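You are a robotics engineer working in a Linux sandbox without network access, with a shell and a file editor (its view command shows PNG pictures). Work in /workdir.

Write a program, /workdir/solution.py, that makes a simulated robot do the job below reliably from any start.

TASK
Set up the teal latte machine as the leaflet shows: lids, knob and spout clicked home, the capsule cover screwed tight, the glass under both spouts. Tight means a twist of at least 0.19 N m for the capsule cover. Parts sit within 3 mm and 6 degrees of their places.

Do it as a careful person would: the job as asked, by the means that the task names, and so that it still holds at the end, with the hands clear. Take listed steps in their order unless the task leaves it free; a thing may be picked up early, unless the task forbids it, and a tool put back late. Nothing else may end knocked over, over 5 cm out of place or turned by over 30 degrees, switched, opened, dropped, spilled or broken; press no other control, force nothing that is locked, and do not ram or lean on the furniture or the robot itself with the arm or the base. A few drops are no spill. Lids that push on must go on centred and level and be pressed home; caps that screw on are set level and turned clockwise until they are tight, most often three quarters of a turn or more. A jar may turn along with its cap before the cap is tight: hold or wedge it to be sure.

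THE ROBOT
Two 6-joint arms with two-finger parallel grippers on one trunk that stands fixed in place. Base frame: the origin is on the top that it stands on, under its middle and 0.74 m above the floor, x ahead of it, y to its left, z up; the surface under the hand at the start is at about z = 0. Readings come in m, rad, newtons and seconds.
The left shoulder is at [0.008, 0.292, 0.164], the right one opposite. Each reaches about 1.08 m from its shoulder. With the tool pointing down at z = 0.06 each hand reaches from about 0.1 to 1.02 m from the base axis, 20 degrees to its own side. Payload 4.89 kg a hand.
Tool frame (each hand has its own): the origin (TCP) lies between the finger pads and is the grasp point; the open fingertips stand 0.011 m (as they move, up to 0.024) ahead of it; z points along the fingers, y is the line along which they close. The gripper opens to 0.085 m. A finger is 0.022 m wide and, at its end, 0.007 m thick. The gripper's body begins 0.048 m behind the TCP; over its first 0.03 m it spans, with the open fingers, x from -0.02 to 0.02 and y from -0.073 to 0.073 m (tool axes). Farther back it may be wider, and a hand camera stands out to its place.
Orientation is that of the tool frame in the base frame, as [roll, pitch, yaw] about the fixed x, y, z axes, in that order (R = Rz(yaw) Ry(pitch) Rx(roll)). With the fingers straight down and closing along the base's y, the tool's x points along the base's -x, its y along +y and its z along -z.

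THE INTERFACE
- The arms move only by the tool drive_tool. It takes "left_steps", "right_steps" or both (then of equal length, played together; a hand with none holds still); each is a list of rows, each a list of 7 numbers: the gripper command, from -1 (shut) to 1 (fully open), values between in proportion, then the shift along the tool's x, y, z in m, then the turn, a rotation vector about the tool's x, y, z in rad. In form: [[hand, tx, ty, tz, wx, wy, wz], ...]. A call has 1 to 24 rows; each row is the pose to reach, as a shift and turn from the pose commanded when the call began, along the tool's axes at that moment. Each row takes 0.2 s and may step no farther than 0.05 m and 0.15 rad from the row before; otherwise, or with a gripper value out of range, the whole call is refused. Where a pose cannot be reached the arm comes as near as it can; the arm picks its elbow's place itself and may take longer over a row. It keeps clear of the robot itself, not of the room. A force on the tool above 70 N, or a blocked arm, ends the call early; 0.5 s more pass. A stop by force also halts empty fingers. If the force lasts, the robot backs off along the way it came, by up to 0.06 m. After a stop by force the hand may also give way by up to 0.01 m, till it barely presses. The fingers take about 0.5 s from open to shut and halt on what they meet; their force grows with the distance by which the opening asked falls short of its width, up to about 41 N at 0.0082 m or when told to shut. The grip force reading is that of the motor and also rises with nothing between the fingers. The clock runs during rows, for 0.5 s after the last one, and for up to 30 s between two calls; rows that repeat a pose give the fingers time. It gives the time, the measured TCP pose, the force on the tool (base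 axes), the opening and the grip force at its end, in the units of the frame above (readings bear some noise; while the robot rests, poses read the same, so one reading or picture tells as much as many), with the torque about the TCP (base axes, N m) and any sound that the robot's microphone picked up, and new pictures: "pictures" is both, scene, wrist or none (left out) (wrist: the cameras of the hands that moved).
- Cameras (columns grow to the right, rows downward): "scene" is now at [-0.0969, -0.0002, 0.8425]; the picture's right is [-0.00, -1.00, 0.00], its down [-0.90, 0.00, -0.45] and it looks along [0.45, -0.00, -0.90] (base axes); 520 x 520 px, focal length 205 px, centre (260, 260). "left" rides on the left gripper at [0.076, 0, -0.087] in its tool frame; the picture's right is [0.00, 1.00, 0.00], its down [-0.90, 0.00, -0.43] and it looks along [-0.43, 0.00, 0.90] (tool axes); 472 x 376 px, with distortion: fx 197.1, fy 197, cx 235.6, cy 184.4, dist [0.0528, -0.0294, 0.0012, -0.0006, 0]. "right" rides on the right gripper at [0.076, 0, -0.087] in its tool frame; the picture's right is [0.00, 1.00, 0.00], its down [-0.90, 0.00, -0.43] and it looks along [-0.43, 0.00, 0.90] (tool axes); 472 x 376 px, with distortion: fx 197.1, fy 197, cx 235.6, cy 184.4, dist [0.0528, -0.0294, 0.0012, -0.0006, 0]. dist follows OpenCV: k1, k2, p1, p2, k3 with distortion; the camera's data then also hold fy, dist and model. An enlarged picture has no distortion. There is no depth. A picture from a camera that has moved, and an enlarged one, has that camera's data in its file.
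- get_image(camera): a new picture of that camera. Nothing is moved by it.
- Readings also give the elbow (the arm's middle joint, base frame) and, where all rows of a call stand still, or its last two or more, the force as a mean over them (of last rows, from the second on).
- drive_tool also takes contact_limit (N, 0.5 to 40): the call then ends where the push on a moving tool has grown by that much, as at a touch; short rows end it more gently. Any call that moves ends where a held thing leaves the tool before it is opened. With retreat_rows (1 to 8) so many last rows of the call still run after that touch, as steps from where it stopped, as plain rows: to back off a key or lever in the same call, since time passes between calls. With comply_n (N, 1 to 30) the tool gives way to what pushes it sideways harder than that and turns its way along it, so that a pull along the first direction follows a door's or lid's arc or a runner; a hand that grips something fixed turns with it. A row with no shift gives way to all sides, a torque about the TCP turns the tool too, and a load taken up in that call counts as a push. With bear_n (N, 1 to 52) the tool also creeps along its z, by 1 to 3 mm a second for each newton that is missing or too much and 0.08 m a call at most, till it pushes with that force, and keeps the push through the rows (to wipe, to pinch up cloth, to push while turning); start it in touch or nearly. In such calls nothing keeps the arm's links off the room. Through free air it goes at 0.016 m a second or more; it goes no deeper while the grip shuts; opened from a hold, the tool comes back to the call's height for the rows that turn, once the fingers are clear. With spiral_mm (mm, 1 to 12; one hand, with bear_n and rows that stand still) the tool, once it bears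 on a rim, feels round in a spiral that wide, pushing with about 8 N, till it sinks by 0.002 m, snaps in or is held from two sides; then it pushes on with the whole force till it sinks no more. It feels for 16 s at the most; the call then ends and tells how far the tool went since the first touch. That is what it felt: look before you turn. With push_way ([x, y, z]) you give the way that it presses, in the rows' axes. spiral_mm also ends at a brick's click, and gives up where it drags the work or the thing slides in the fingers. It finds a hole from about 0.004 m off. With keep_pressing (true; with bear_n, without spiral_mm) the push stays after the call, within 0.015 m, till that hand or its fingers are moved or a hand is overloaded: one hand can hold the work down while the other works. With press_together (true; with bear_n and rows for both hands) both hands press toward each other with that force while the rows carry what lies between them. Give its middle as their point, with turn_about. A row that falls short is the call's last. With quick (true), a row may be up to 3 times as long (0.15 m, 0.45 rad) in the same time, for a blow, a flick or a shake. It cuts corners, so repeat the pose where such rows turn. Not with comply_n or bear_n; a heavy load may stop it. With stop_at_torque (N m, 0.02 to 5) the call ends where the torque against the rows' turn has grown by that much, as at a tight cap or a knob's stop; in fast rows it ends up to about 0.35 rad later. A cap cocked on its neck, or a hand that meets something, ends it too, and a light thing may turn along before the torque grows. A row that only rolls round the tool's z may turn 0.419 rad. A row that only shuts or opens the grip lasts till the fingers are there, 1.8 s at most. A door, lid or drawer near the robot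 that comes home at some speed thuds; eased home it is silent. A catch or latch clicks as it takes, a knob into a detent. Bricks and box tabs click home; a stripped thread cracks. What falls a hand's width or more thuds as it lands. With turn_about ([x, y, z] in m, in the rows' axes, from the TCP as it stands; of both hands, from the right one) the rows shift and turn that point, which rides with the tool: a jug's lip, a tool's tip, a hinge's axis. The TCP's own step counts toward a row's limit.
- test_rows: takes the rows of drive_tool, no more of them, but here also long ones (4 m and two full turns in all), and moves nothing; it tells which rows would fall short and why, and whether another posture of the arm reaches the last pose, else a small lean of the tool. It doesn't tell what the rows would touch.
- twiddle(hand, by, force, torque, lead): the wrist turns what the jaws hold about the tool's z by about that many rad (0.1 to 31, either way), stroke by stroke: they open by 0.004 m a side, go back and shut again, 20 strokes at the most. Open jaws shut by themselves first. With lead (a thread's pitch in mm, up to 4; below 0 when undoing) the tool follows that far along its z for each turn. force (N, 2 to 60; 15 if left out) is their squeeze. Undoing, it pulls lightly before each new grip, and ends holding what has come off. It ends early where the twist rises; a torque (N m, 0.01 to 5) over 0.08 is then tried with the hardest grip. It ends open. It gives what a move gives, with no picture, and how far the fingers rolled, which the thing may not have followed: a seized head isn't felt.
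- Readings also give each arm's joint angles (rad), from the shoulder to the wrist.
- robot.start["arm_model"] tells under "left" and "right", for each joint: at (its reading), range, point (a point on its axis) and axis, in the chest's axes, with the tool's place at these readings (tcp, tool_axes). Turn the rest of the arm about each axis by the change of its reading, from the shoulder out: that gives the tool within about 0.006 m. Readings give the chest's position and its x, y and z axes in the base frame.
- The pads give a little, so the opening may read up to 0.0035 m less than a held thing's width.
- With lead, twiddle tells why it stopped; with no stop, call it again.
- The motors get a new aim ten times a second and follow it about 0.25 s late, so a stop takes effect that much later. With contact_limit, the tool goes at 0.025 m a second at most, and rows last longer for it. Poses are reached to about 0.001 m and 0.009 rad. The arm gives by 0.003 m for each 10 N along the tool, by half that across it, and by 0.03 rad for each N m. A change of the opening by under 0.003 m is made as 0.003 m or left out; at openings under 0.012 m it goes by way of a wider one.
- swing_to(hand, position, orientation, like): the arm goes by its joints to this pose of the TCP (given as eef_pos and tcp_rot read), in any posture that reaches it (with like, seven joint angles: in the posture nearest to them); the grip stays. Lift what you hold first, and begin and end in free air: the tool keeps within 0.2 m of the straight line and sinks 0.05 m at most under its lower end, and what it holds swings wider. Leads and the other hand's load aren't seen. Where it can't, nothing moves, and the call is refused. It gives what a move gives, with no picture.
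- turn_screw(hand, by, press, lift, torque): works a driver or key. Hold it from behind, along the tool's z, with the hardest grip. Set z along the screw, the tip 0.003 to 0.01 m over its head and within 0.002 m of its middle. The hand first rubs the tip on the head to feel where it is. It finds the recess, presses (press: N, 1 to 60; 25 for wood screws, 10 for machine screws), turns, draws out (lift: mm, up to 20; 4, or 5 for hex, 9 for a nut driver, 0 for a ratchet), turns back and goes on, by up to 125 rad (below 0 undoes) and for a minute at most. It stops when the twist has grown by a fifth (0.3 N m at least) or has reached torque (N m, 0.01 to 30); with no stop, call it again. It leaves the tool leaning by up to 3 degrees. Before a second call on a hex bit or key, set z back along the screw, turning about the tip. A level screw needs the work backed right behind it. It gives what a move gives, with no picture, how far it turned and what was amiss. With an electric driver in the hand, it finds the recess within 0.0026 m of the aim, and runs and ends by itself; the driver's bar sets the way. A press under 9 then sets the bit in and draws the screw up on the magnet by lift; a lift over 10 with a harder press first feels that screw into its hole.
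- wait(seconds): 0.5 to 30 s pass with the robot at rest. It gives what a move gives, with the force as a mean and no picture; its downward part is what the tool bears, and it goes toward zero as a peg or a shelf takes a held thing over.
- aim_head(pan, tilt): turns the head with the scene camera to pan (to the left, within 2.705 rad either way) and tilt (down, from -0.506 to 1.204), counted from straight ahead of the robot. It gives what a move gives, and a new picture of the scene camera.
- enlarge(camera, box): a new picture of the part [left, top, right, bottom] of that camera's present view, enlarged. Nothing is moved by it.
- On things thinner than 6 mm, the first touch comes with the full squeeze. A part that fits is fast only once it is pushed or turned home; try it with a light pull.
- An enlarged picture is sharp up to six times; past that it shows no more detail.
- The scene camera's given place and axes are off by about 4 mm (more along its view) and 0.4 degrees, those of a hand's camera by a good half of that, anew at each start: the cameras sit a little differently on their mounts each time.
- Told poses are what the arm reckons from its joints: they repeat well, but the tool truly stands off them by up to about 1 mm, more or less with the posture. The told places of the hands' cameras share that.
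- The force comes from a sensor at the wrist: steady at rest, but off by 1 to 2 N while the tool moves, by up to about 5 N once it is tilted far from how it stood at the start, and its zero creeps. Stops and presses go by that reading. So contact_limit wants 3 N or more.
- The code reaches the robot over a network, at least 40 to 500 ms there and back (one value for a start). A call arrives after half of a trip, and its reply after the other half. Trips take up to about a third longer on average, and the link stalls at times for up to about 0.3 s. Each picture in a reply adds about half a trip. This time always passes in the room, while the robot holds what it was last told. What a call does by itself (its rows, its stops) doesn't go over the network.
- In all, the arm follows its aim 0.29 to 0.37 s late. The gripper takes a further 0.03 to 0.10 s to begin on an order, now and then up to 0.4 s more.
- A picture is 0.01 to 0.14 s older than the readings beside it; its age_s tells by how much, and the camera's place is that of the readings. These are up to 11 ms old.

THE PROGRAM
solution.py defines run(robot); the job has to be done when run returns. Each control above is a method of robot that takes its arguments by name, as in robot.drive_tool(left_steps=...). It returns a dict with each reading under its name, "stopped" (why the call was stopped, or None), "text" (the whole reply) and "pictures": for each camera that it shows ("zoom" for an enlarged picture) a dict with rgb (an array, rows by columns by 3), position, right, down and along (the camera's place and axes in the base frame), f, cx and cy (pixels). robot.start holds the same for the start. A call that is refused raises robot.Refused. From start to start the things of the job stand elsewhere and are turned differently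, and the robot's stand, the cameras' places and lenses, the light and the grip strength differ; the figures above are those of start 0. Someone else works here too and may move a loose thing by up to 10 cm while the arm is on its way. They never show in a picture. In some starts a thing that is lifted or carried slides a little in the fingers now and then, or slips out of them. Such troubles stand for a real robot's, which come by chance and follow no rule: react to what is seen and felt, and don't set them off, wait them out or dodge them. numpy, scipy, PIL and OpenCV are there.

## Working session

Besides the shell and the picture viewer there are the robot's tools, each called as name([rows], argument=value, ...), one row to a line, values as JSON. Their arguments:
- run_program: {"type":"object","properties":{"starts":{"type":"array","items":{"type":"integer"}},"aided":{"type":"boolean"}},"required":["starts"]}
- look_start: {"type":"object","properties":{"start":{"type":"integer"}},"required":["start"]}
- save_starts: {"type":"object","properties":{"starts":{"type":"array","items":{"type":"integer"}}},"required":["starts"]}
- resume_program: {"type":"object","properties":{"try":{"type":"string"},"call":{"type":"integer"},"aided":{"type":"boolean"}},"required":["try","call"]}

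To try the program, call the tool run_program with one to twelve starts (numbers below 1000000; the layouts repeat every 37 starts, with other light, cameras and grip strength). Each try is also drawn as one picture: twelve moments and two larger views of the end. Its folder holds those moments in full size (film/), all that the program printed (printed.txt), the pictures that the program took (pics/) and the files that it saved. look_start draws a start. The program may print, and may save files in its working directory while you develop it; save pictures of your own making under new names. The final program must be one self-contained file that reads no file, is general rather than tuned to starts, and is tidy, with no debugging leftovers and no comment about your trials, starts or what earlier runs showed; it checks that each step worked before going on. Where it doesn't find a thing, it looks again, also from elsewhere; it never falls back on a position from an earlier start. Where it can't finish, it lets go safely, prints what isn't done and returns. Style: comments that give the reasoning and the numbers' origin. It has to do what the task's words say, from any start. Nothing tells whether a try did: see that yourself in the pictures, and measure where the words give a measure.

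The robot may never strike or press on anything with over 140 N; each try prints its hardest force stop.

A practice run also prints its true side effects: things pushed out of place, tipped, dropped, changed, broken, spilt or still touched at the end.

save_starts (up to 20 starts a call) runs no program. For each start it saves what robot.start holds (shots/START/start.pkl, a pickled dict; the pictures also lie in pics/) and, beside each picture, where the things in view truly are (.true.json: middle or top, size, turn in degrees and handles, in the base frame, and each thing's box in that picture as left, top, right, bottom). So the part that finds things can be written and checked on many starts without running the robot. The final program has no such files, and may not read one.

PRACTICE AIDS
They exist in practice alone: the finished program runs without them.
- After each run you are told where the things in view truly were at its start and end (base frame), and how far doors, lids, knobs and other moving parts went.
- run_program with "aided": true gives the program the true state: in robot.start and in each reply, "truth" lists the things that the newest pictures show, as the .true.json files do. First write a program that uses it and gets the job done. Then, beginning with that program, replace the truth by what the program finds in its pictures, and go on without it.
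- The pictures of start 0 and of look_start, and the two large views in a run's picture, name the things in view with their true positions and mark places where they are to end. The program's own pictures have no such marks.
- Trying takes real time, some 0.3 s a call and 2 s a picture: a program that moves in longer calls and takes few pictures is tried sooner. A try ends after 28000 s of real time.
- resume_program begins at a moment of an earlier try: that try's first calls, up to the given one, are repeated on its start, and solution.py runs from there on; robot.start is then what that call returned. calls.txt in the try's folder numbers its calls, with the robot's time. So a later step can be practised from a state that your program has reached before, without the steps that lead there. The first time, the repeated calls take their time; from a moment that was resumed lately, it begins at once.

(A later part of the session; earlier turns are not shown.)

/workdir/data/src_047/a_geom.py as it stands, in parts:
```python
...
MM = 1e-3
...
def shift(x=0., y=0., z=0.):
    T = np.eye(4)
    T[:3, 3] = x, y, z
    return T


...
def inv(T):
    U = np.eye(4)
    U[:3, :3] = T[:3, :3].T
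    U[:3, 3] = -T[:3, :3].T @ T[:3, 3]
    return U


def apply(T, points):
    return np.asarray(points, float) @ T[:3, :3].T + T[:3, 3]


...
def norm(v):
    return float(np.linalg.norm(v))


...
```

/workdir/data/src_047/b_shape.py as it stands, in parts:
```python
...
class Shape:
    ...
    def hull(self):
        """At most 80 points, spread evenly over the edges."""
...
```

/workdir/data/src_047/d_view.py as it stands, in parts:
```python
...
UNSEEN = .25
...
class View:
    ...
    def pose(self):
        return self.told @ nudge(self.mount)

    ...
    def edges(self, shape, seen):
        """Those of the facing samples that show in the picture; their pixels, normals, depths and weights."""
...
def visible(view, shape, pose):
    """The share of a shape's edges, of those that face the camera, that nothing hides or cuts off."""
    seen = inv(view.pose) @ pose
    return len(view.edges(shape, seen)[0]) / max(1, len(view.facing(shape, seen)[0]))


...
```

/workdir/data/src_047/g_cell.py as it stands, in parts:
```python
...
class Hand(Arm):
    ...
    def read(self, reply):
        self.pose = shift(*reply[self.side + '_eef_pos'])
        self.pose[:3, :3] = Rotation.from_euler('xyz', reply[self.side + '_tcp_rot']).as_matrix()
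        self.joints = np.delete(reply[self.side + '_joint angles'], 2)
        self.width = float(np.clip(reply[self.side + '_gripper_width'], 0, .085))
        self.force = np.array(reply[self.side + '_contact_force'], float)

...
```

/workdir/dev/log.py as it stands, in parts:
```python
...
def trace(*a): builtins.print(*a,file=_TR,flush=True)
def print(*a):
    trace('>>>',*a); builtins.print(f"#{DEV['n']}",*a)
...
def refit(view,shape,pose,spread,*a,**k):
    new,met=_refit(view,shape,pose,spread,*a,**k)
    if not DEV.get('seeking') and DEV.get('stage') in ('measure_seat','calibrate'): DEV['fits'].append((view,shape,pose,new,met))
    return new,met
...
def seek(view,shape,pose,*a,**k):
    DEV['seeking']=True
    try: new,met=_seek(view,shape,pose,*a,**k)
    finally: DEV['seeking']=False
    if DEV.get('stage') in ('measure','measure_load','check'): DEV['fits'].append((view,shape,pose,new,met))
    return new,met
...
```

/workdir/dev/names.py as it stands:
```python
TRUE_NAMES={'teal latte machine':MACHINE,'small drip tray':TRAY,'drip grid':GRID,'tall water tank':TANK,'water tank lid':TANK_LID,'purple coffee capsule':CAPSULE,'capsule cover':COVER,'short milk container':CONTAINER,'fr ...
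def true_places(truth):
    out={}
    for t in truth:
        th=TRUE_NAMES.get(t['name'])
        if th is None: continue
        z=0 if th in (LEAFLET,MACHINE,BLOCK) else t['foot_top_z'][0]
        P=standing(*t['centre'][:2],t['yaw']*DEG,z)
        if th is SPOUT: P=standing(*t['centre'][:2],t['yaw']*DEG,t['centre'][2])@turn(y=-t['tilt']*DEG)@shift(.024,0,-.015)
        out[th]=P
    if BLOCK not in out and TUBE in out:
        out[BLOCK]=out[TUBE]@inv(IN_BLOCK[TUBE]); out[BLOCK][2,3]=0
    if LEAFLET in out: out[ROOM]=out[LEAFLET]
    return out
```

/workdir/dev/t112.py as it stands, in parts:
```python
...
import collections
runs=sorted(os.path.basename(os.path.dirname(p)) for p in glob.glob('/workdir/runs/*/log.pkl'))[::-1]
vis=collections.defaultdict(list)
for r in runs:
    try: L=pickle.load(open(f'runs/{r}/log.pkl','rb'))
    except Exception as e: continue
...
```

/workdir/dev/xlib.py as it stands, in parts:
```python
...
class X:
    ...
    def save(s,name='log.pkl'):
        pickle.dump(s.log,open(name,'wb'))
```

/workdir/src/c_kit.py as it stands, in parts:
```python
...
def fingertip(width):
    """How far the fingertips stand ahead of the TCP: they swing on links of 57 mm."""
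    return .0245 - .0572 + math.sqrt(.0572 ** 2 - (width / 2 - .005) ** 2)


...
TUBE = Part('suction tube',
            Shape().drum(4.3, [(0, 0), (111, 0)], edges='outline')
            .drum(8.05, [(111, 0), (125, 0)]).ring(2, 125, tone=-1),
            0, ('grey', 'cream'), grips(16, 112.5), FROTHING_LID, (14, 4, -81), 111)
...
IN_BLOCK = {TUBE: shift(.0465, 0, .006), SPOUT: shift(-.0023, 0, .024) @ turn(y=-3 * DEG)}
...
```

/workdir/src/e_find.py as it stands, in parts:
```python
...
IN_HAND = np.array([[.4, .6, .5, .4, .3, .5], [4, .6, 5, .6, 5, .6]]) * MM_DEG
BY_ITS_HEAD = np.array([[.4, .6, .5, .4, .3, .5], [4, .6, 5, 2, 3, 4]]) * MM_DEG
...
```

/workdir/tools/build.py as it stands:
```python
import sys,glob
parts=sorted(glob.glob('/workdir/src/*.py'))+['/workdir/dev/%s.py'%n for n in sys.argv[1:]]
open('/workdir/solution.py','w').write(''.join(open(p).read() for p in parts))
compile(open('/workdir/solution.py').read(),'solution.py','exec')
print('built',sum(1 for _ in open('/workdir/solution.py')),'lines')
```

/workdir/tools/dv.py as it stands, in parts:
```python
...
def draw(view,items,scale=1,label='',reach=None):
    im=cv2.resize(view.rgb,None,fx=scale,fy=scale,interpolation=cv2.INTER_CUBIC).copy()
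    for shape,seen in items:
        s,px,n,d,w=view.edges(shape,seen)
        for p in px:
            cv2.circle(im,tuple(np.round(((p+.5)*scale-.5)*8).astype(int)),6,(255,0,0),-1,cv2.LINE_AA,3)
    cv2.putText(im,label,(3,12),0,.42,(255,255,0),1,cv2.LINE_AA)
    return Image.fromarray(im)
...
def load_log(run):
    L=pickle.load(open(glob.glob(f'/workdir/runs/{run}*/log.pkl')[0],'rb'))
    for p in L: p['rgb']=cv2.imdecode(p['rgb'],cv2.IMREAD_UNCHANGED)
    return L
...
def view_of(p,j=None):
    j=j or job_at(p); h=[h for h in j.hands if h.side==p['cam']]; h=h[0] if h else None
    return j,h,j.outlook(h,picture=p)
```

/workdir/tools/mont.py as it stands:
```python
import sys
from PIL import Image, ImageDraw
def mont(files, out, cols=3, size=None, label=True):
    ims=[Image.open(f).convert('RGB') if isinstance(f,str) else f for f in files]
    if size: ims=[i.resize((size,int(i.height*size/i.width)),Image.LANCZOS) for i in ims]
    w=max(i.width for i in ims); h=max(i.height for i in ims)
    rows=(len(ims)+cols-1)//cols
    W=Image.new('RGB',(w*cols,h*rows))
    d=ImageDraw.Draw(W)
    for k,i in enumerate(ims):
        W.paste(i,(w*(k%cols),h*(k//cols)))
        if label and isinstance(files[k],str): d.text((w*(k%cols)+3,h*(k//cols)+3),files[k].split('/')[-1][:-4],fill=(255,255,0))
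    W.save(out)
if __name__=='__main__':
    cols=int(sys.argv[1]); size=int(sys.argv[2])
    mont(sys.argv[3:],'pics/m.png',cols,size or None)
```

```bash
cd /workdir && python3 tools/build.py; grep -c . /tmp/t95_new.txt; grep "NONE\|unknown\|Error" /tmp/t95_new.txt | cut -c1-200; cat > tools/pecks.py <<'EOF'
import sys,glob,re,collections
for f in sorted(glob.glob(f'/workdir/runs/{sys.argv[1]}*/trace.txt')):
    cur=None; c=collections.Counter(); moves=[]
    for l in open(f):
        m=re.search(r'== (put|take|finish|set_down)\s+(.*)',l)
        if m:
            cur=m[2].split(' [')[0] if m[1]=='put' else None
            if m[1]=='take' and 'BENCH' in l: moves.append(m[2].split(' [')[0])
        if cur and 'TOUCH' in l: c[cur]+=1
    lf=[float(re.search(r'leaflet vs truth \[\s*([-\d.]+)',l)[1]) for l in open(f) if ' route ' in l and 'leaflet vs truth' in l]
    print(f.split('/')[-2],'pecks',{k:v for k,v in c.items() if v>1},'set aside',moves,'leaflet off',round(max(map(abs,lf),default=0),1))
EOF
python3 tools/pecks.py 050; awk '/== take drip grid/{c++} c>=1&&c<=3' runs/050_start1128/trace.txt | grep -v "review\|whole\|search\| leaflet \[" | cut -c1-330 | head -24
```

```text
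built 2644 lines
37
25 tray r 7.8 t12 r0 7.1s | grid r 4.4 t26 r0 0.9s | tank l 2.0 t0 r0 0.6s | lid r 4.4 t0 r0 1.8s | capsule r 3.6 t0 r0 1.2s | cover l 7.3 t0 r50 0.3s | container r 3.4 t15 r0 0.6s | frothing lid: unk
26 tray r 6.0 t20 r0 1.0s | grid r 4.7 t26 r0 0.9s | tank l 3.3 t0 r0 3.2s | lid l 4.9 t15 r0 2.4s | capsule l 4.2 t0 r0 1.1s | capsule cover: unknown | container r 4.1 t15 r0 0.8s | lid* r 13.8 t45 r
31 tray l 5.2 t12 r0 1.1s | grid* r 6.4 t12 r60 5.7s | grid r 4.8 t26 r60 3.6s | tank l 2.6 t0 r0 1.7s | lid r 4.1 t0 r0 1.6s | capsule: unknown | cover r 5.2 t0 r0 2.2s | container r 3.9 t15 r0 0.9s 
050_start1128 pecks {'drip grid': 2} set aside ['drip tray', 'drip grid', 'drip grid', 'drip grid'] leaflet off 1.1
050_start1147 pecks {'milk container': 2} set aside [] leaflet off 1.6
050_start1150 pecks {'milk spout': 8} set aside [] leaflet off 0.7
050_start1152 pecks {} set aside [] leaflet off 1.0
050_start1153 pecks {'drip grid': 2, 'milk spout': 4} set aside ['glass'] leaflet off 0.8
050_start1154 pecks {} set aside [] leaflet off 1.1
050_start1156 pecks {} set aside [] leaflet off 1.2
050_start1157 pecks {'water tank': 2, 'suction tube': 30} set aside [] leaflet off 0.7
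050_start1158 pecks {} set aside ['capsule cover'] leaflet off 1.6
050_start1159 pecks {} set aside [] leaflet off 0.7
050_start1160 pecks {'milk spout': 4} set aside [] leaflet off 1.5
050_start1162 pecks {} set aside [] leaflet off 0.3
#157 t=352 == take drip grid [left cost 15.2 tilt -30 w 74 BENCH]
    #161 measure drip grid met 0.95 moved [ 0.35  0.04 -0.11] [ 0.   -0.01 -0.11] vs truth [-0.35 -0.62 -0.16] -0.0
    #163 t=402 drive_tool left p=[100.4 -34.2  48.1] F=[-1.5  1.4  1.5] M=[-0.26 -0.24 -0.11] w=85.0 ff=0.0 left hand out of reach, approached as far as the arm can: row 2 (row 2: the arm would meet the robot's body; short by 0.007 m and 0.0 rad)
#163 t=402 == lose drip grid 
>>> Trouble: the fingers did not get down to the drip grid.
#163 t=402 == back_off
    #170 identify drip grid -> 0.83 drip grid [ 99.68 -26.57   0.  ] lean 0 vs truth [-0.32 -0.57  0.  ] 0.0
#170 t=406 == detour drip grid
#170 t=406 == take drip grid [left cost 15.8 tilt 30 w 74 BENCH]
    #174 measure drip grid met 0.84 moved [-0.2  -0.09 -0.48] [-0.    0.04 -0.1 ] vs truth [-0.52 -0.66 -0.48] -0.1
    #176 t=448 drive_tool left p=[ 99.5 -34.3  48.5] F=[-1.6  2.1  1.2] M=[-0.36 -0.23 -0.12] w=85.0 ff=0.1 left hand out of reach, approached as far as the arm can: row 2 (row 2: the arm would meet the robot's body; short by 0.007 m and 0.0 rad)
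#176 t=448 == lose drip grid 
>>> Trouble: the fingers did not get down to the drip grid.
#176 t=448 == back_off
    #183 identify drip grid -> 0.72 drip grid [ 99.36 -26.83   0.  ] lean 0 vs truth [-0.64 -0.83  0.  ] 0.1
#183 t=452 == detour drip grid
#183 t=452 == take drip grid [left cost 18.3 tilt -45 w 74 BENCH]
    #189 measure drip grid met 0.95 moved [ 0.28  0.18 -0.23] [ 0.01  0.   -0.13] vs truth [-0.36 -0.64 -0.23] -0.1
    #192 measure drip grid met 0.95 moved [0.28 0.26 0.12] [ 0.01 -0.01  0.07] vs truth [-0.08 -0.39  0.12] 0.0
    #195 measure_load drip grid met 0.95 moved [-0.04  0.24  0.09] [ 0.06 -0.02 -0.3 ] vs truth [-0.21 -0.58  0.1 ] 0.1
#202 t=503 == hand_on drip grid [left cost 18.3 tilt -45 w 74 BENCH] 
#203 t=511 == set_down left 
    #203 route drip grid start gap 8.7 end gap 29.4 least 8.7 top 241 leaflet vs truth [-0.17  0.45  0.  ] -0.1
    #206 measure_load drip grid met 0.93 moved [-0.09  0.12 -0.23] [-0.03  0.06 -0.02] vs truth [-0.25 -0.22 -0.08] -0.2
```

```bash
cd /workdir && grep -c NONE /tmp/t95_new.txt; awk '/== take suction tube/,/== take froth knob/' runs/050_start1157/trace.txt | grep -v "review\|search\| leaflet \[" | cut -c1-200 > /tmp/tr.txt; head -32 /tmp/tr.txt; echo ...; tail -12 /tmp/tr.txt; echo; awk '/== take milk spout/,/== finish.*milk spout/' runs/050_start1150/trace.txt | grep -v "review\|search\| leaflet \[" | cut -c1-200 | head -32
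```

```text
0
#389 t=783 == take suction tube [right cost 4.1 tilt -15 w 16]
    #392 measure suction tube met 0.91 moved [ 0.05 -0.29  0.07] [-0.06  0.03 -0.02] vs truth [-0.7  -0.54  0.11] 0.0
    #395 measure suction tube met 0.92 moved [-0.03  0.05  0.06] [-0.03  0.1  -0.01] vs truth [-0.73 -0.5   0.17] -0.0
    #400 measure_load suction tube met 0.80 moved [-0.06  0.04 -0.02] [-0.01  0.01  0.  ] vs truth [-0.59 -0.06  0.55] 0.0
#405 t=803 == hand_on suction tube [right cost 4.1 tilt -15 w 16] 
#405 t=803 == put suction tube [right cost 3.4 tilt -15 w 16]
    #405 route suction tube start gap -1.6 end gap 33.0 least -1.6 top 306 leaflet vs truth [-0.15  0.48  0.  ] 0.1
    #408 measure_load suction tube met 0.72 moved [-0.61 -6.31 -0.6 ] [-1.53 -2.27 -1.06] vs truth [-0.51 -6.38  0.52] 0.0
    #409 whole met 0.83 x [-0.3  -0.23  0.21  0.01  0.18  0.14]
    #409 whole met 0.58 x [-0.33 -2.94 -0.01 -0.02  0.16  0.16]
    #409 whole met 0.82 x [-0.3  -0.26  0.25  0.    0.19  0.16]
    #409 whole met 0.83 x [-0.3  -0.22  0.22  0.01  0.18  0.14]
    #415 t=827 drive_tool right p=[ 307.5 -112.1  272.3] F=[0.1 0.9 1.5] M=[-0.15  0.03 -0.01] w=15.6 ff=44.9 stopped in row 7 (right hand): TOUCH
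    #416 measure_load suction tube met 0.64 moved [-0.05  0.05  0.02] [-0.02  0.02  0.  ] vs truth [ 0.2  -3.23  1.01] -0.0
    #422 t=838 drive_tool right p=[ 308.8 -112.   272.2] F=[0.1 0.3 0.2] M=[-0.04  0.03 -0.01] w=15.6 ff=44.7 stopped in row 7 (right hand): TOUCH
    #423 measure_load suction tube met 0.64 moved [-0.04  0.01 -0.01] [-0.02  0.02  0.  ] vs truth [-0.78 -3.26  0.91] -0.0
    #430 t=850 drive_tool right p=[ 309.2 -113.2  272.2] F=[0.6 0.4 0.4] M=[-0.11  0.11 -0.03] w=15.6 ff=44.5 stopped in row 7 (right hand): TOUCH
    #431 measure_load suction tube met 0.66 moved [-0.07  0.01 -0.  ] [-0.01  0.02  0.  ] vs truth [-0.62 -2.47  0.86] -0.0
    #438 t=862 drive_tool right p=[ 308.1 -111.7  272.2] F=[0.5 0.8 0.2] M=[-0.14  0.08 -0.03] w=15.6 ff=44.2 stopped in row 7 (right hand): TOUCH
    #439 measure_load suction tube met 0.64 moved [-0.    0.07  0.04] [-0.    0.01  0.  ] vs truth [-0.26 -3.16  0.95] 0.0
    #446 t=874 drive_tool right p=[ 309.2 -113.3  272.2] F=[0.3 0.7 0.8] M=[-0.14  0.06 -0.03] w=15.6 ff=44.6 stopped in row 7 (right hand): TOUCH
    #447 measure_load suction tube met 0.65 moved [-0.04  0.02 -0.01] [-0.01  0.02  0.  ] vs truth [-0.38 -3.04  0.91] 0.0
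    #454 t=886 drive_tool right p=[ 307.3 -112.4  272.2] F=[-0.1  1.1  1. ] M=[-0.19 -0.03  0.02] w=15.6 ff=44.1 stopped in row 7 (right hand): TOUCH
    #455 measure_load suction tube met 0.61 moved [-0.01 -0.01 -0.02] [-0.    0.01  0.  ] vs truth [-0.15 -3.41  0.95] 0.0
    #462 t=898 drive_tool right p=[ 308.9 -112.7  272.3] F=[0.4 1.  0.5] M=[-0.14  0.05 -0.02] w=15.6 ff=44.6 stopped in row 7 (right hand): TOUCH
    #463 measure_load suction tube met 0.66 moved [-0.04  0.03  0.01] [ 0.    0.01 -0.  ] vs truth [-0.58 -3.13  0.99] -0.0
    #470 t=910 drive_tool right p=[ 307.7 -111.6  272.4] F=[1.1 1.1 0.8] M=[-0.19  0.06 -0.01] w=15.6 ff=44.4 stopped in row 7 (right hand): TOUCH
    #471 measure_load suction tube met 0.65 moved [-0.02  0.02 -0.  ] [-0.    0.01  0.  ] vs truth [-0.75 -3.56  1.16] -0.0
    #478 t=923 drive_tool right p=[ 308.2 -114.5  272.2] F=[-0.2  0.9  0.9] M=[-0.12 -0.02  0.01] w=15.6 ff=44.0 stopped in row 7 (right hand): TOUCH
    #479 measure_load suction tube met 0.64 moved [0.02 0.05 0.02] [0.   0.01 0.  ] vs truth [-0.95 -3.15  0.91] 0.0
    #486 t=935 drive_tool right p=[ 308.5 -110.8  272.1] F=[0.4 1.  1.2] M=[-0.14  0.07 -0.02] w=15.6 ff=43.8 stopped in row 7 (right hand): TOUCH
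    #487 measure_load suction tube met 0.62 moved [-0.    0.02 -0.01] [0.   0.01 0.  ] vs truth [-0.67 -2.56  0.81] -0.0
...
    #614 t=1132 drive_tool right p=[ 309.1 -114.1  271.9] F=[0.4 1.2 1.3] M=[-0.18  0.14 -0.02] w=15.6 ff=44.2 stopped in row 7 (right hand): TOUCH
    #615 measure_load suction tube met 0.70 moved [-0.01  0.02 -0.03] [0.   0.02 0.  ] vs truth [-0.67 -1.88  0.61] 0.0
    #622 t=1144 drive_tool right p=[ 306.6 -114.2  272.2] F=[0.3 0.5 1. ] M=[-0.09  0.05 -0.02] w=15.6 ff=44.0 stopped in row 7 (right hand): TOUCH
    #623 measure_load suction tube met 0.67 moved [0.06 0.06 0.  ] [ 0.02  0.01 -0.  ] vs truth [ 0.38 -3.05  0.97] -0.0
    #630 t=1157 drive_tool right p=[ 309.6 -110.4  272.1] F=[0.4 0.9 0.7] M=[-0.17  0.08  0.  ] w=15.6 ff=44.5 stopped in row 7 (right hand): TOUCH
    #631 measure_load suction tube met 0.68 moved [-0.01  0.02 -0.02] [ 0.01  0.01 -0.  ] vs truth [-0.8  -2.37  0.85] -0.0
    #634 t=1163 drive_tool right p=[ 307.4 -110.7  272.2] F=[0.2 1.1 0.8] M=[-0.18  0.03 -0.01] w=15.6 ff=44.1 stopped in row 7 (right hand): TOUCH
    #635 measure_load suction tube met 0.69 moved [-0.02  0.04 -0.01] [-0.    0.02  0.  ] vs truth [-0.33 -2.36  0.88] 0.0
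    suction tube: load - goal [ 1.03 -2.48 -0.39] F=[-0.1  0.1  5.9]
#647 t=1198 == finish right suction tube 
    #648 check suction tube met 0.88 moved [ 0.23 -0.45 -0.18] [-0.03  0.75  0.01] vs truth [-1.33  1.08  1.2 ] 0.0
#653 t=1198 == take froth knob [right cost 5.3 tilt 0 w 28]

#464 t=832 == take milk spout [right cost 4.5 tilt 0 w 16]
    #468 measure milk spout met 0.84 moved [-0.29  1.01 -0.09] [ 0.08  0.32 -0.45] vs truth [ 0.33 -0.37 -0.44] 0.1
    #471 measure milk spout met 0.90 moved [ 1.8   0.76 -0.64] [2.53 1.69 0.48] vs truth [ 2.14  0.39 -1.08] 0.6
    #475 measure_load milk spout met 0.78 moved [-0.03 -0.01 -0.03] [-0.05 -0.01  0.04] vs truth [ 0.62 -0.19 -1.2 ] -0.4
#478 t=852 == hand_on milk spout [right cost 4.5 tilt 0 w 16] 
#478 t=852 == put milk spout [right cost 3.6 tilt 0 w 16]
    #478 route milk spout start gap 22.6 end gap 7.5 least 7.5 top 229 leaflet vs truth [0.49 0.01 0.  ] 0.4
    #481 measure_load milk spout met 0.81 moved [-0.02  0.01  0.06] [-0.06  0.01  0.14] vs truth [ 0.26  0.66 -1.15] 0.1
    #482 whole met 0.82 x [-0.72  0.88 -0.26 -0.15  0.19  0.23]
    #482 whole met 0.82 x [-0.72  0.91 -0.32 -0.11  0.18  0.25]
    #482 whole met 0.81 x [-0.72  0.84 -0.17 -0.18  0.2   0.21]
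    #482 whole met 0.82 x [-0.64  1.14 -0.55  0.15  0.02  0.41]
    #484 t=869 drive_tool right p=[312.1  18.  169. ] F=[0.4 0.  1.6] M=[ 0.02  0.05 -0.01] w=16.0 ff=35.7 stopped in row 7 (right hand): TOUCH
    #485 measure_load milk spout met 0.82 moved [0.06 0.06 0.11] [-0.02  0.02  0.1 ] vs truth [ 0.46  1.34 -1.76] 0.7
    #492 t=880 drive_tool right p=[312.2  17.2 169. ] F=[ 0.4 -0.5  1.4] M=[ 0.08  0.08 -0.01] w=16.0 ff=35.3 stopped in row 8 (right hand): TOUCH
    #493 measure_load milk spout met 0.80 moved [0.01 0.06 0.11] [-0.01  0.02  0.05] vs truth [-0.46  1.76 -1.65] 0.0
    #500 t=892 drive_tool right p=[312.4  16.4 169.3] F=[ 0.7 -0.2  1.7] M=[ 0.04  0.1  -0.02] w=16.0 ff=35.5 stopped in row 8 (right hand): TOUCH
    #501 measure_load milk spout met 0.80 moved [-0.    0.03  0.06] [-0.01  0.03  0.01] vs truth [ 0.04  0.76 -0.87] 0.1
    #508 t=903 drive_tool right p=[311.6  18.  168.9] F=[0.4 0.  1.3] M=[0.07 0.06 0.  ] w=16.0 ff=35.2 stopped in row 8 (right hand): TOUCH
    #509 measure_load milk spout met 0.82 moved [-0.01  0.01  0.04] [-0.    0.03  0.01] vs truth [ 0.23  1.41 -1.23] 0.3
    #516 t=915 drive_tool right p=[312.1  17.8 169.1] F=[0.7 0.1 1.4] M=[0.01 0.11 0.  ] w=16.0 ff=35.9 stopped in row 8 (right hand): TOUCH
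    #517 measure_load milk spout met 0.81 moved [-0.    0.    0.02] [-0.    0.02  0.01] vs truth [-0.27  1.18 -1.  ] 0.3
    #524 t=926 drive_tool right p=[311.4  17.1 169.1] F=[ 0.6 -0.4  1.5] M=[ 0.08  0.11 -0.01] w=16.0 ff=35.0 stopped in row 8 (right hand): TOUCH
    #525 measure_load milk spout met 0.82 moved [-0.01  0.    0.02] [-0.    0.02  0.01] vs truth [-0.07  1.45 -0.99] 0.3
    #532 t=938 drive_tool right p=[313.1  18.8 168.4] F=[ 0.7 -0.5  1.6] M=[ 0.05  0.15 -0.01] w=16.0 ff=35.8 stopped in row 8 (right hand): TOUCH
    #533 measure_load milk spout met 0.83 moved [-0.01 -0.    0.01] [-0.    0.02  0.01] vs truth [ 0.64  1.14 -0.67] 0.2
    #540 t=950 drive_tool right p=[311.   18.4 158.4] F=[ 0.5 -0.2  2. ] M=[ 0.03  0.09 -0.01] w=16.0 ff=35.5 stopped in row 15 (right hand): TOUCH
    milk spout: load - goal [-0.7   0.71  0.07] F=[ 0.5 -0.2  2. ]
    #541 spoutyaw press -1 fresh
    #541 t=952 drive_tool right p=[311.2  18.7 158.2] F=[-0.3 -0.6  8.2] M=[-0.01  0.12  0.  ] w=16.0 ff=36.0 
    #542 spoutyaw press -1 fresh
    #542 t=954 drive_tool right p=[311.7  18.9 158. ] F=[-2.1 -0.6 15.4] M=[0.03 0.18 0.  ] w=16.0 ff=35.3 
```

```bash
cd /workdir && cat > dev/t113.py <<'EOF'
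exec(open('/workdir/tools/dv.py').read())
L=load_log('050_start1157'); ims=[]
for n in (400,408,416):
    p=[p for p in L if p['n']==n][0]; j,h,v=view_of(p); part,pose=h.load[0],h.load_pose
    pads=h.pose@shift(z=fingertip(h.width)-7*MM)
    plain=refit(v,part.shape,pose,BY_ITS_HEAD[0],(2.5,1.5,1,.8,.8),pads)
    print(n,p['truth']['suction tube'],'plain',round(plain[1],2),(plain[0]-pose)[:3,3]*1e3,'vis',visible(v,part.shape,pose))
    for k in range(3):
        f,met=seek(v,part.shape,pose,BY_ITS_HEAD,pads); print('   ',round(met,2),(f-pose)[:3,3]*1e3)
    if n==408: ims+=[draw(v,[],2,'raw'),draw(v,[(part.shape,inv(v.pose)@plain[0])],2,'plain'),draw(v,[(part.shape,inv(v.pose)@f)],2,'seek')]
    if n==416: ims+=[draw(v,[(part.shape,inv(v.pose)@f)],2,'416')]
W=Image.new('RGB',(1888,1504))
for k,im in enumerate(ims): W.paste(im,(944*(k%2),752*(k//2)))
W.save('/tmp/a.png')
EOF
python3 dev/t113.py
```

```text
400 {'name': 'suction tube', 'centre': [0.203, -0.311, 0.099], 'size': [0.016, 0.016, 0.125], 'yaw': -121.0, 'tilt': 0, 'foot_top_z': [0.036, 0.161]} plain 0.8 [-0.06  0.04 -0.02] vis 0.717391304347826
    0.8 [-0.06  0.04 -0.02]
    0.8 [-0.06  0.04 -0.02]
    0.8 [-0.06  0.04 -0.02]
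408 {'name': 'suction tube', 'centre': [0.309, -0.118, 0.228], 'size': [0.016, 0.016, 0.125], 'yaw': -58.0, 'tilt': 0, 'foot_top_z': [0.166, 0.291]} plain 0.67 [-0.02 -0.1  -0.2 ] vis 0.855072463768116
    0.67 [-0.02 -0.1  -0.2 ]
    0.67 [-0.02 -0.1  -0.2 ]
    0.75 [-0.63 -6.3  -0.75]
416 {'name': 'suction tube', 'centre': [0.308, -0.115, 0.194], 'size': [0.016, 0.016, 0.125], 'yaw': -57.0, 'tilt': 3, 'foot_top_z': [0.131, 0.257]} plain 0.64 [-0.05  0.05  0.02] vis 0.740506329113924
    0.64 [-0.05  0.05  0.02]
    0.64 [-0.05  0.05  0.02]
    0.64 [-0.05  0.05  0.02]
```

View /tmp/a.png

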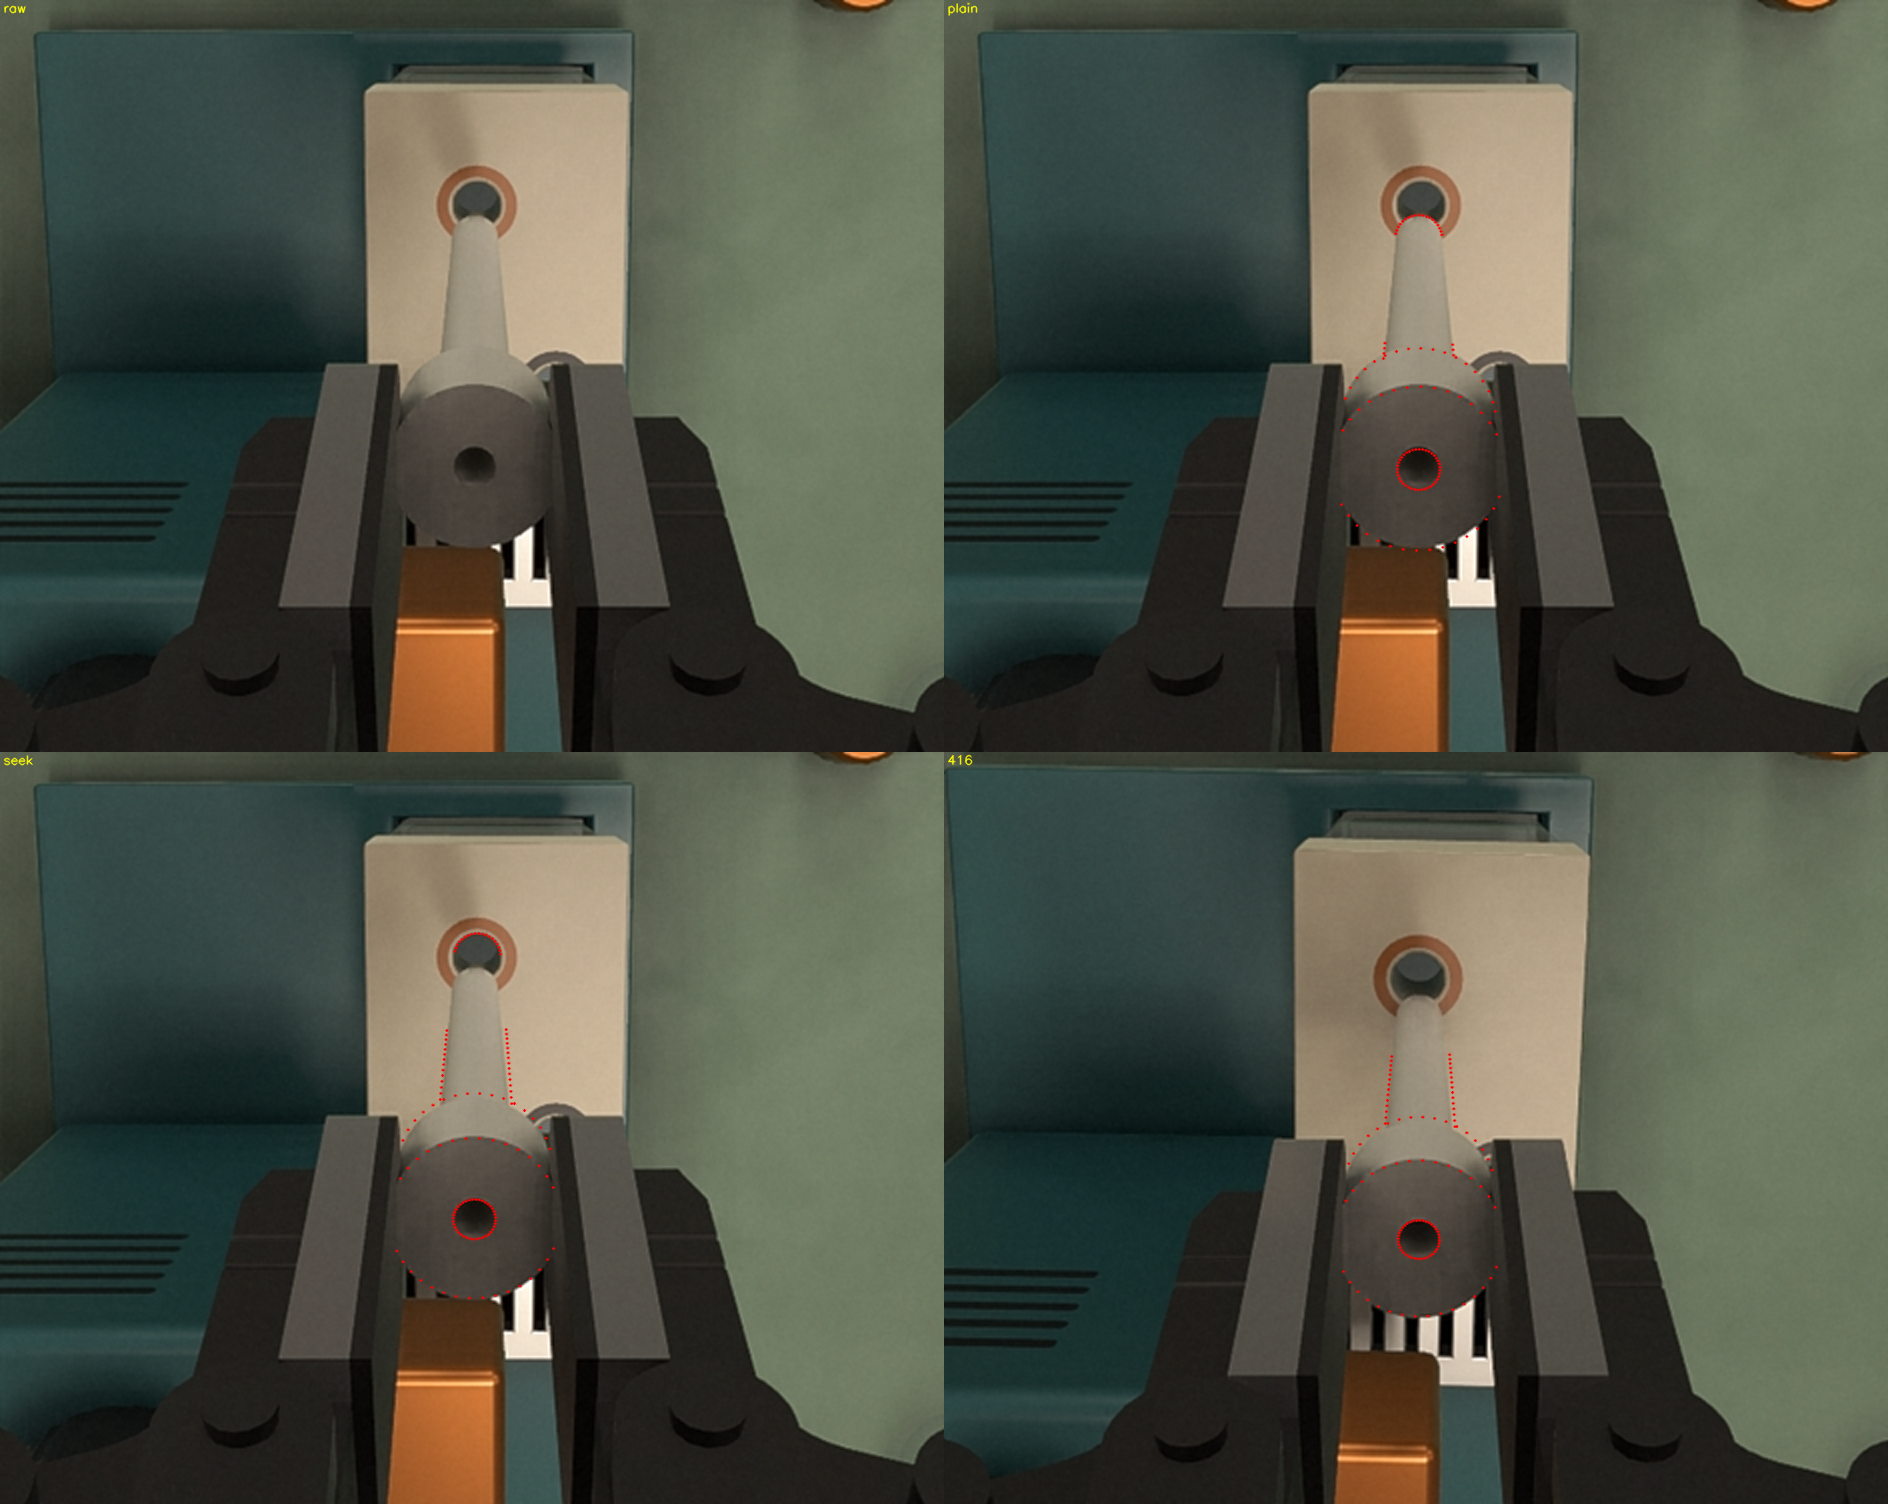

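```bash
cd /workdir && cat > dev/t114.py <<'EOF'
exec(open('/workdir/tools/dv.py').read())
runs=sorted(os.path.basename(os.path.dirname(p)) for p in glob.glob('/workdir/runs/*/log.pkl'))[::-1][int(sys.argv[1])::2]
for r in runs:
    try: L=pickle.load(open(f'runs/{r}/log.pkl','rb'))
    except Exception as e: continue
    cnt=Counter()
    for p in L:
        if p.get('stage')!='measure_load' or 'hands' not in p or 'seated' not in p: continue
        if p['rgb'].ndim<3: p['rgb']=cv2.imdecode(p['rgb'],cv2.IMREAD_UNCHANGED)
        try: j,h,v=view_of(p)
        except Exception as e: continue
        if not h.load: continue
        part,pose=h.load[0],h.load_pose; cnt[part]+=1
        if cnt[part]>5: continue
        tr=[t for t in p['truth'].values() if TRUE_NAMES.get(t['name']) is part and t['name'] in p.get('seen',[t['name']])]
        pads=h.pose@shift(z=fingertip(h.width)-7*MM); sp=BY_ITS_HEAD if part in IN_BLOCK else IN_HAND
        plain=refit(v,part.shape,pose,sp[0],(2.5,1.5,1,.8,.8),pads)
        shown=lambda T:v.edges(part.shape,inv(v.pose)@T)[4].sum()+1
        stray=lambda T:np.linalg.norm(apply(T,part.shape.hull)-apply(pose,part.shape.hull),axis=1).mean()
        worth=lambda T,m:UNSEEN+(m-UNSEEN)*min(1,shown(T)/shown(pose))-5*stray(T)
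        f=max((seek(v,part.shape,pose,sp,pads,0) for _ in range(3 if part is TUBE else 1)),key=lambda f:worth(*f))
        d=np.linalg.norm(apply(f[0],part.shape.hull)-apply(plain[0],part.shape.hull),axis=1).mean()
        if d>1.2*MM:
            def err(T):
                H=apply(T,part.shape.hull); return (apply(T,(part.shape.hull.min(0)+part.shape.hull.max(0))/2)-tr[0]['centre'])*1e3 if tr else None
            print(r,p['n'],part.name,'apart %.1f margin %.2f plain %.2f rival %.2f vis %.2f shown x%.2f'%(d*1e3,worth(*f)-worth(*plain),plain[1],f[1],visible(v,part.shape,pose),shown(f[0])/shown(pose)),'err plain',err(plain[0]),'rival',err(f[0]),flush=True)
EOF
export OMP_NUM_THREADS=1; (timeout 570 python3 dev/t114.py 0 > /tmp/a0.txt & timeout 570 python3 dev/t114.py 1 > /tmp/a1.txt; wait); cat /tmp/a0.txt /tmp/a1.txt | sort -r | cut -c1-210 | head -70
```

```text
050_start1162 479 milk spout apart 1.9 margin 0.04 plain 0.75 rival 0.80 vis 0.94 shown x0.95 err plain [0.66 0.21 0.33] rival [ 0.04 -0.6   1.99]
050_start1162 412 suction tube apart 1.2 margin 0.01 plain 0.81 rival 0.82 vis 0.89 shown x1.00 err plain [ 0.03 -0.06  0.09] rival [ 0.57  0.45 -0.9 ]
050_start1162 260 capsule apart 1.7 margin 0.06 plain 0.79 rival 0.85 vis 0.74 shown x1.00 err plain [-1.08  0.26 -0.23] rival [-0.11 -0.32 -1.51]
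050_start1162 205 tank lid apart 1.4 margin 0.15 plain 0.72 rival 0.88 vis 0.65 shown x0.98 err plain [-0.29  0.32 -0.7 ] rival [-0.8   0.68  0.54]
050_start1160 374 suction tube apart 1.2 margin 0.01 plain 0.92 rival 0.93 vis 0.89 shown x1.01 err plain [-0.01  0.25  0.05] rival [ 0.58  0.16 -0.95]
050_start1160 229 capsule apart 1.5 margin 0.11 plain 0.76 rival 0.88 vis 0.77 shown x1.00 err plain [ 1.64 -0.21 -0.47] rival [ 0.74  0.39 -1.53]
050_start1159 85 drip tray apart 2.6 margin 0.01 plain 0.69 rival 0.72 vis 0.93 shown x1.00 err plain [-0.2  -0.43  0.46] rival [-2.37 -0.17  1.76]
050_start1159 419 suction tube apart 1.4 margin 0.00 plain 0.80 rival 0.81 vis 0.89 shown x1.00 err plain [ 0.63  0.02 -0.35] rival [ 0.25 -0.33  0.86]
050_start1159 220 tank lid apart 1.2 margin 0.10 plain 0.80 rival 0.91 vis 0.63 shown x1.01 err plain [-0.18  0.1   0.69] rival [-0.09  1.13  1.37]
050_start1159 122 drip grid apart 1.5 margin 0.01 plain 0.79 rival 0.80 vis 0.95 shown x1.00 err plain [0.32 0.07 0.02] rival [-0.08  1.41 -0.62]
050_start1158 590 glass apart 3.5 margin 0.50 plain 0.33 rival 0.86 vis 1.00 shown x0.99 err plain [-0.79  0.9  -2.35] rival [0.1  0.3  0.78]
050_start1158 295 capsule apart 1.5 margin 0.12 plain 0.79 rival 0.92 vis 0.73 shown x0.98 err plain [-0.98 -0.36 -0.1 ] rival [-0.03  0.12 -1.09]
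050_start1157 763 glass apart 2.8 margin 0.29 plain 0.39 rival 0.71 vis 1.00 shown x0.97 err plain [ 0.57 -0.07 -0.52] rival [-0.03  0.24  1.68]
050_start1157 715 milk spout apart 1.4 margin 0.02 plain 0.85 rival 0.88 vis 0.89 shown x1.00 err plain [-0.63 -0.23 -0.86] rival [-0.5   0.68  0.06]
050_start1157 710 milk spout apart 1.7 margin 0.03 plain 0.86 rival 0.89 vis 0.88 shown x1.01 err plain [-0.75 -0.55 -0.63] rival [-0.08  0.38  0.55]
050_start1157 416 suction tube apart 2.4 margin 0.02 plain 0.64 rival 0.68 vis 0.74 shown x0.97 err plain [ 0.16 -3.23  0.51] rival [ 0.54 -1.43 -1.07]
050_start1157 408 suction tube apart 3.1 margin 0.06 plain 0.67 rival 0.74 vis 0.86 shown x1.15 err plain [ 0.19 -0.42  1.42] rival [-0.12 -3.38  0.28]
050_start1157 200 tank lid apart 1.4 margin 0.12 plain 0.66 rival 0.78 vis 0.63 shown x1.00 err plain [ 0.28 -0.23 -0.16] rival [ 0.   -0.06  1.15]
050_start1156 399 suction tube apart 1.4 margin 0.00 plain 0.75 rival 0.76 vis 0.90 shown x1.04 err plain [ 0.15 -0.13  0.48] rival [-0.18 -0.47  1.77]
050_start1156 234 capsule apart 1.8 margin 0.05 plain 0.80 rival 0.85 vis 0.78 shown x1.04 err plain [ 0.1  -0.59 -0.14] rival [ 1.01 -0.18 -1.63]
050_start1154 66 drip tray apart 4.6 margin 0.01 plain 0.66 rival 0.69 vis 0.93 shown x1.00 err plain [-1.16 -0.19  1.74] rival [-5.08  0.79  3.91]
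050_start1154 519 glass apart 4.1 margin 0.48 plain 0.27 rival 0.77 vis 1.00 shown x1.01 err plain [ 0.32 -0.4  -3.68] rival [ 0.3  -0.07  0.27]
050_start1154 414 froth knob apart 1.7 margin 0.05 plain 0.82 rival 0.87 vis 0.91 shown x1.02 err plain [0.29 0.24 0.  ] rival [-0.26 -0.18  1.51]
050_start1154 186 tank lid apart 2.0 margin 0.25 plain 0.60 rival 0.86 vis 0.64 shown x1.00 err plain [ 0.69  0.02 -0.47] rival [-0.1  -0.21  1.35]
050_start1153 229 tank lid apart 2.9 margin 0.10 plain 0.78 rival 0.90 vis 0.63 shown x1.03 err plain [ 1.59 -0.18 -0.66] rival [-0.72  0.03  1.18]
050_start1152 458 milk spout apart 2.6 margin 0.05 plain 0.74 rival 0.81 vis 0.90 shown x1.01 err plain [-0.66  2.75 -1.97] rival [-0.49  0.98 -0.07]
050_start1152 304 milk container apart 2.2 margin 0.03 plain 0.54 rival 0.58 vis 0.89 shown x1.02 err plain [ 0.2   0.37 -0.03] rival [ 1.31 -0.32  1.25]
050_start1152 188 tank lid apart 1.2 margin 0.12 plain 0.75 rival 0.89 vis 0.63 shown x0.98 err plain [ 0.1  -0.85 -0.03] rival [0.22 0.12 0.68]
050_start1152 114 drip grid apart 2.0 margin 0.16 plain 0.63 rival 0.80 vis 0.95 shown x0.98 err plain [ 0.8  -1.05  1.71] rival [-0.78 -0.78  0.96]
050_start1150 74 drip tray apart 2.6 margin 0.03 plain 0.63 rival 0.67 vis 0.93 shown x0.99 err plain [-0.75 -0.39  0.13] rival [-2.72  0.43  1.67]
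050_start1150 485 milk spout apart 3.2 margin 0.01 plain 0.82 rival 0.84 vis 0.79 shown x1.01 err plain [ 0.23  1.18 -0.98] rival [ 0.05 -0.89  1.39]
050_start1150 481 milk spout apart 1.9 margin 0.03 plain 0.81 rival 0.85 vis 0.90 shown x1.00 err plain [ 0.16  0.69 -0.7 ] rival [ 0.11 -0.31  0.86]
050_start1150 475 milk spout apart 1.3 margin 0.08 plain 0.78 rival 0.86 vis 0.93 shown x0.97 err plain [ 0.16  0.04 -0.65] rival [-0.39 -0.39  0.52]
050_start1150 386 suction tube apart 1.2 margin 0.04 plain 0.87 rival 0.91 vis 0.88 shown x1.03 err plain [-0.31 -0.88  0.25] rival [ 0.36 -0.78 -0.71]
050_start1150 305 milk container apart 1.3 margin 0.04 plain 0.65 rival 0.69 vis 0.89 shown x1.00 err plain [-1.04 -0.31 -0.13] rival [ 0.06 -0.7  -0.6 ]
050_start1150 187 tank lid apart 2.0 margin 0.08 plain 0.84 rival 0.92 vis 0.63 shown x1.00 err plain [0.23 1.34 0.31] rival [ 0.09 -0.33  1.42]
050_start1147 489 milk spout apart 1.3 margin 0.01 plain 0.85 rival 0.85 vis 0.89 shown x1.01 err plain [ 0.46  0.09 -0.82] rival [ 0.7   0.8  -0.06]
050_start1147 244 capsule apart 3.7 margin 0.10 plain 0.73 rival 0.85 vis 0.78 shown x0.98 err plain [-0.86 -1.12 -0.26] rival [-0.98 -1.19  3.46]
050_start1147 134 drip grid apart 1.3 margin 0.01 plain 0.74 rival 0.76 vis 0.95 shown x0.99 err plain [1.2  0.49 0.11] rival [0.15 0.99 0.63]
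050_start1128 74 drip tray apart 2.2 margin 0.04 plain 0.60 rival 0.65 vis 0.96 shown x0.98 err plain [ 0.41 -1.07  0.4 ] rival [ 1.08 -0.92 -1.5 ]
050_start1128 545 suction tube apart 1.8 margin 0.00 plain 0.77 rival 0.79 vis 0.89 shown x0.99 err plain [0.17 0.45 0.24] rival [-0.16 -0.18  1.87]
050_start1128 354 capsule apart 2.6 margin 0.13 plain 0.75 rival 0.90 vis 0.80 shown x0.99 err plain [-0.07 -0.46  0.21] rival [-0.1  -0.45  2.8 ]
050_start1128 312 tank lid apart 1.7 margin 0.18 plain 0.67 rival 0.85 vis 0.64 shown x1.01 err plain [-0.58 -0.75  0.02] rival [-0.09 -0.63  1.64]
049_start1141 454 froth knob apart 1.3 margin 0.03 plain 0.85 rival 0.88 vis 0.94 shown x1.00 err plain [ 0.6  -0.54  0.61] rival [ 0.16 -0.55  1.79]
049_start1141 271 capsule apart 2.3 margin 0.14 plain 0.77 rival 0.92 vis 0.78 shown x1.00 err plain [ 0.37 -0.49  0.05] rival [ 0.43 -0.37  2.29]
049_start1141 221 tank lid apart 1.2 margin 0.12 plain 0.76 rival 0.89 vis 0.63 shown x0.99 err plain [-0.14  0.29 -0.17] rival [-0.45  0.2   1.  ]
049_start1131 67 drip tray apart 1.3 margin 0.03 plain 0.66 rival 0.69 vis 0.93 shown x1.02 err plain [ 0.26  0.17 -0.61] rival [-0.33 -0.68 -1.09]
049_start1131 407 suction tube apart 1.3 margin 0.00 plain 0.82 rival 0.83 vis 0.89 shown x0.99 err plain [0.51 0.85 0.75] rival [0.2  0.5  1.88]
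049_start1131 238 capsule apart 1.5 margin 0.04 plain 0.81 rival 0.86 vis 0.78 shown x1.00 err plain [-1.37  1.2   0.15] rival [-0.62  0.47 -0.97]
049_start1131 206 tank lid apart 1.2 margin 0.11 plain 0.78 rival 0.90 vis 0.64 shown x0.99 err plain [-0.26 -0.69  0.72] rival [-0.22  0.33  1.46]
042_start24 93 capsule apart 2.2 margin 0.04 plain 0.78 rival 0.83 vis 0.74 shown x1.00 err plain [-0.2  -0.39 -0.25] rival [ 1.03  0.45 -1.84]
042_start24 83 capsule apart 1.3 margin 0.04 plain 0.80 rival 0.85 vis 0.73 shown x1.02 err plain [-0.22 -1.12  0.58] rival [ 0.44 -0.66 -0.29]
042_start24 55 capsule apart 1.5 margin 0.05 plain 0.81 rival 0.88 vis 0.77 shown x0.99 err plain [ 0.62  0.38 -0.2 ] rival [0.45 0.37 1.25]
028_start304 66 drip tray apart 1.6 margin 0.01 plain 0.61 rival 0.62 vis 0.93 shown x1.03 err plain [-1.36  0.41  0.37] rival [-0.11 -0.4  -0.29]
028_start304 172 drip grid apart 2.7 margin 0.19 plain 0.52 rival 0.72 vis 0.95 shown x0.99 err plain [1.69 0.52 2.19] rival [0.28 0.6  0.25]
028_start304 122 drip tray apart 3.3 margin 0.26 plain 0.41 rival 0.70 vis 0.93 shown x0.98 err plain [-0.14 -0.18  2.82] rival [ 1.19 -0.97  0.06]
028_start304 107 drip tray apart 1.7 margin 0.01 plain 0.73 rival 0.74 vis 0.91 shown x1.04 err plain [-0.2  -0.08 -0.16] rival [ 1.01 -0.18 -1.4 ]
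020_start233 276 milk spout apart 2.7 margin 0.00 plain 0.67 rival 0.69 vis 0.93 shown x1.00 err plain [ 0.17 -0.7   0.86] rival [-1.16 -1.21  2.93]
020_start233 242 milk spout apart 1.8 margin 0.02 plain 0.87 rival 0.89 vis 0.91 shown x1.00 err plain [-0.23  1.2  -0.51] rival [0.01 0.1  0.88]
020_start230 82 milk container apart 1.4 margin 0.05 plain 0.62 rival 0.67 vis 0.89 shown x0.99 err plain [-0.09  0.19  1.38] rival [-0.45 -1.    1.96]
020_start229 58 milk container apart 1.2 margin 0.07 plain 0.50 rival 0.57 vis 0.88 shown x1.01 err plain [0.12 0.78 0.4 ] rival [-0.46  0.12  0.47]
020_start229 291 milk spout apart 3.4 margin 0.05 plain 0.64 rival 0.71 vis 0.88 shown x1.04 err plain [0.19 0.22 0.13] rival [-1.22 -0.31  2.86]
020_start229 269 milk spout apart 1.4 margin 0.05 plain 0.62 rival 0.68 vis 0.96 shown x1.00 err plain [ 1.33  0.92 -0.27] rival [ 0.29  0.35 -0.57]
020_start229 205 froth knob apart 2.8 margin 0.02 plain 0.75 rival 0.78 vis 0.86 shown x1.01 err plain [-0.29  0.11 -0.  ] rival [-1.19 -0.6   2.54]
020_start229 155 suction tube apart 2.3 margin 0.00 plain 0.70 rival 0.71 vis 0.88 shown x1.00 err plain [0.06 0.34 0.59] rival [-0.64 -0.39  2.61]
019_start228 78 milk container apart 7.3 margin 0.40 plain 0.24 rival 0.67 vis 0.89 shown x1.01 err plain [-0.51 -0.06  7.23] rival [0.04 0.01 0.  ]
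019_start228 290 milk spout apart 3.0 margin 0.12 plain 0.59 rival 0.72 vis 0.22 shown x1.58 err plain [-1.15 -0.83  0.19] rival [-1.92 -1.1  -2.66]
018_start224 314 milk spout apart 3.3 margin 0.14 plain 0.59 rival 0.75 vis 0.25 shown x1.38 err plain [1.28 0.12 2.43] rival [4.32 1.57 2.47]
018_start224 302 milk spout apart 2.0 margin 0.03 plain 0.59 rival 0.63 vis 0.24 shown x1.00 err plain [ 0.31 -2.94 -0.67] rival [ 0.54 -3.07 -1.23]
018_start224 267 milk spout apart 3.7 margin 0.42 plain 0.31 rival 0.74 vis 0.72 shown x1.00 err plain [-0.09  1.35 -0.3 ] rival [ 0.44  0.09 -1.49]
```

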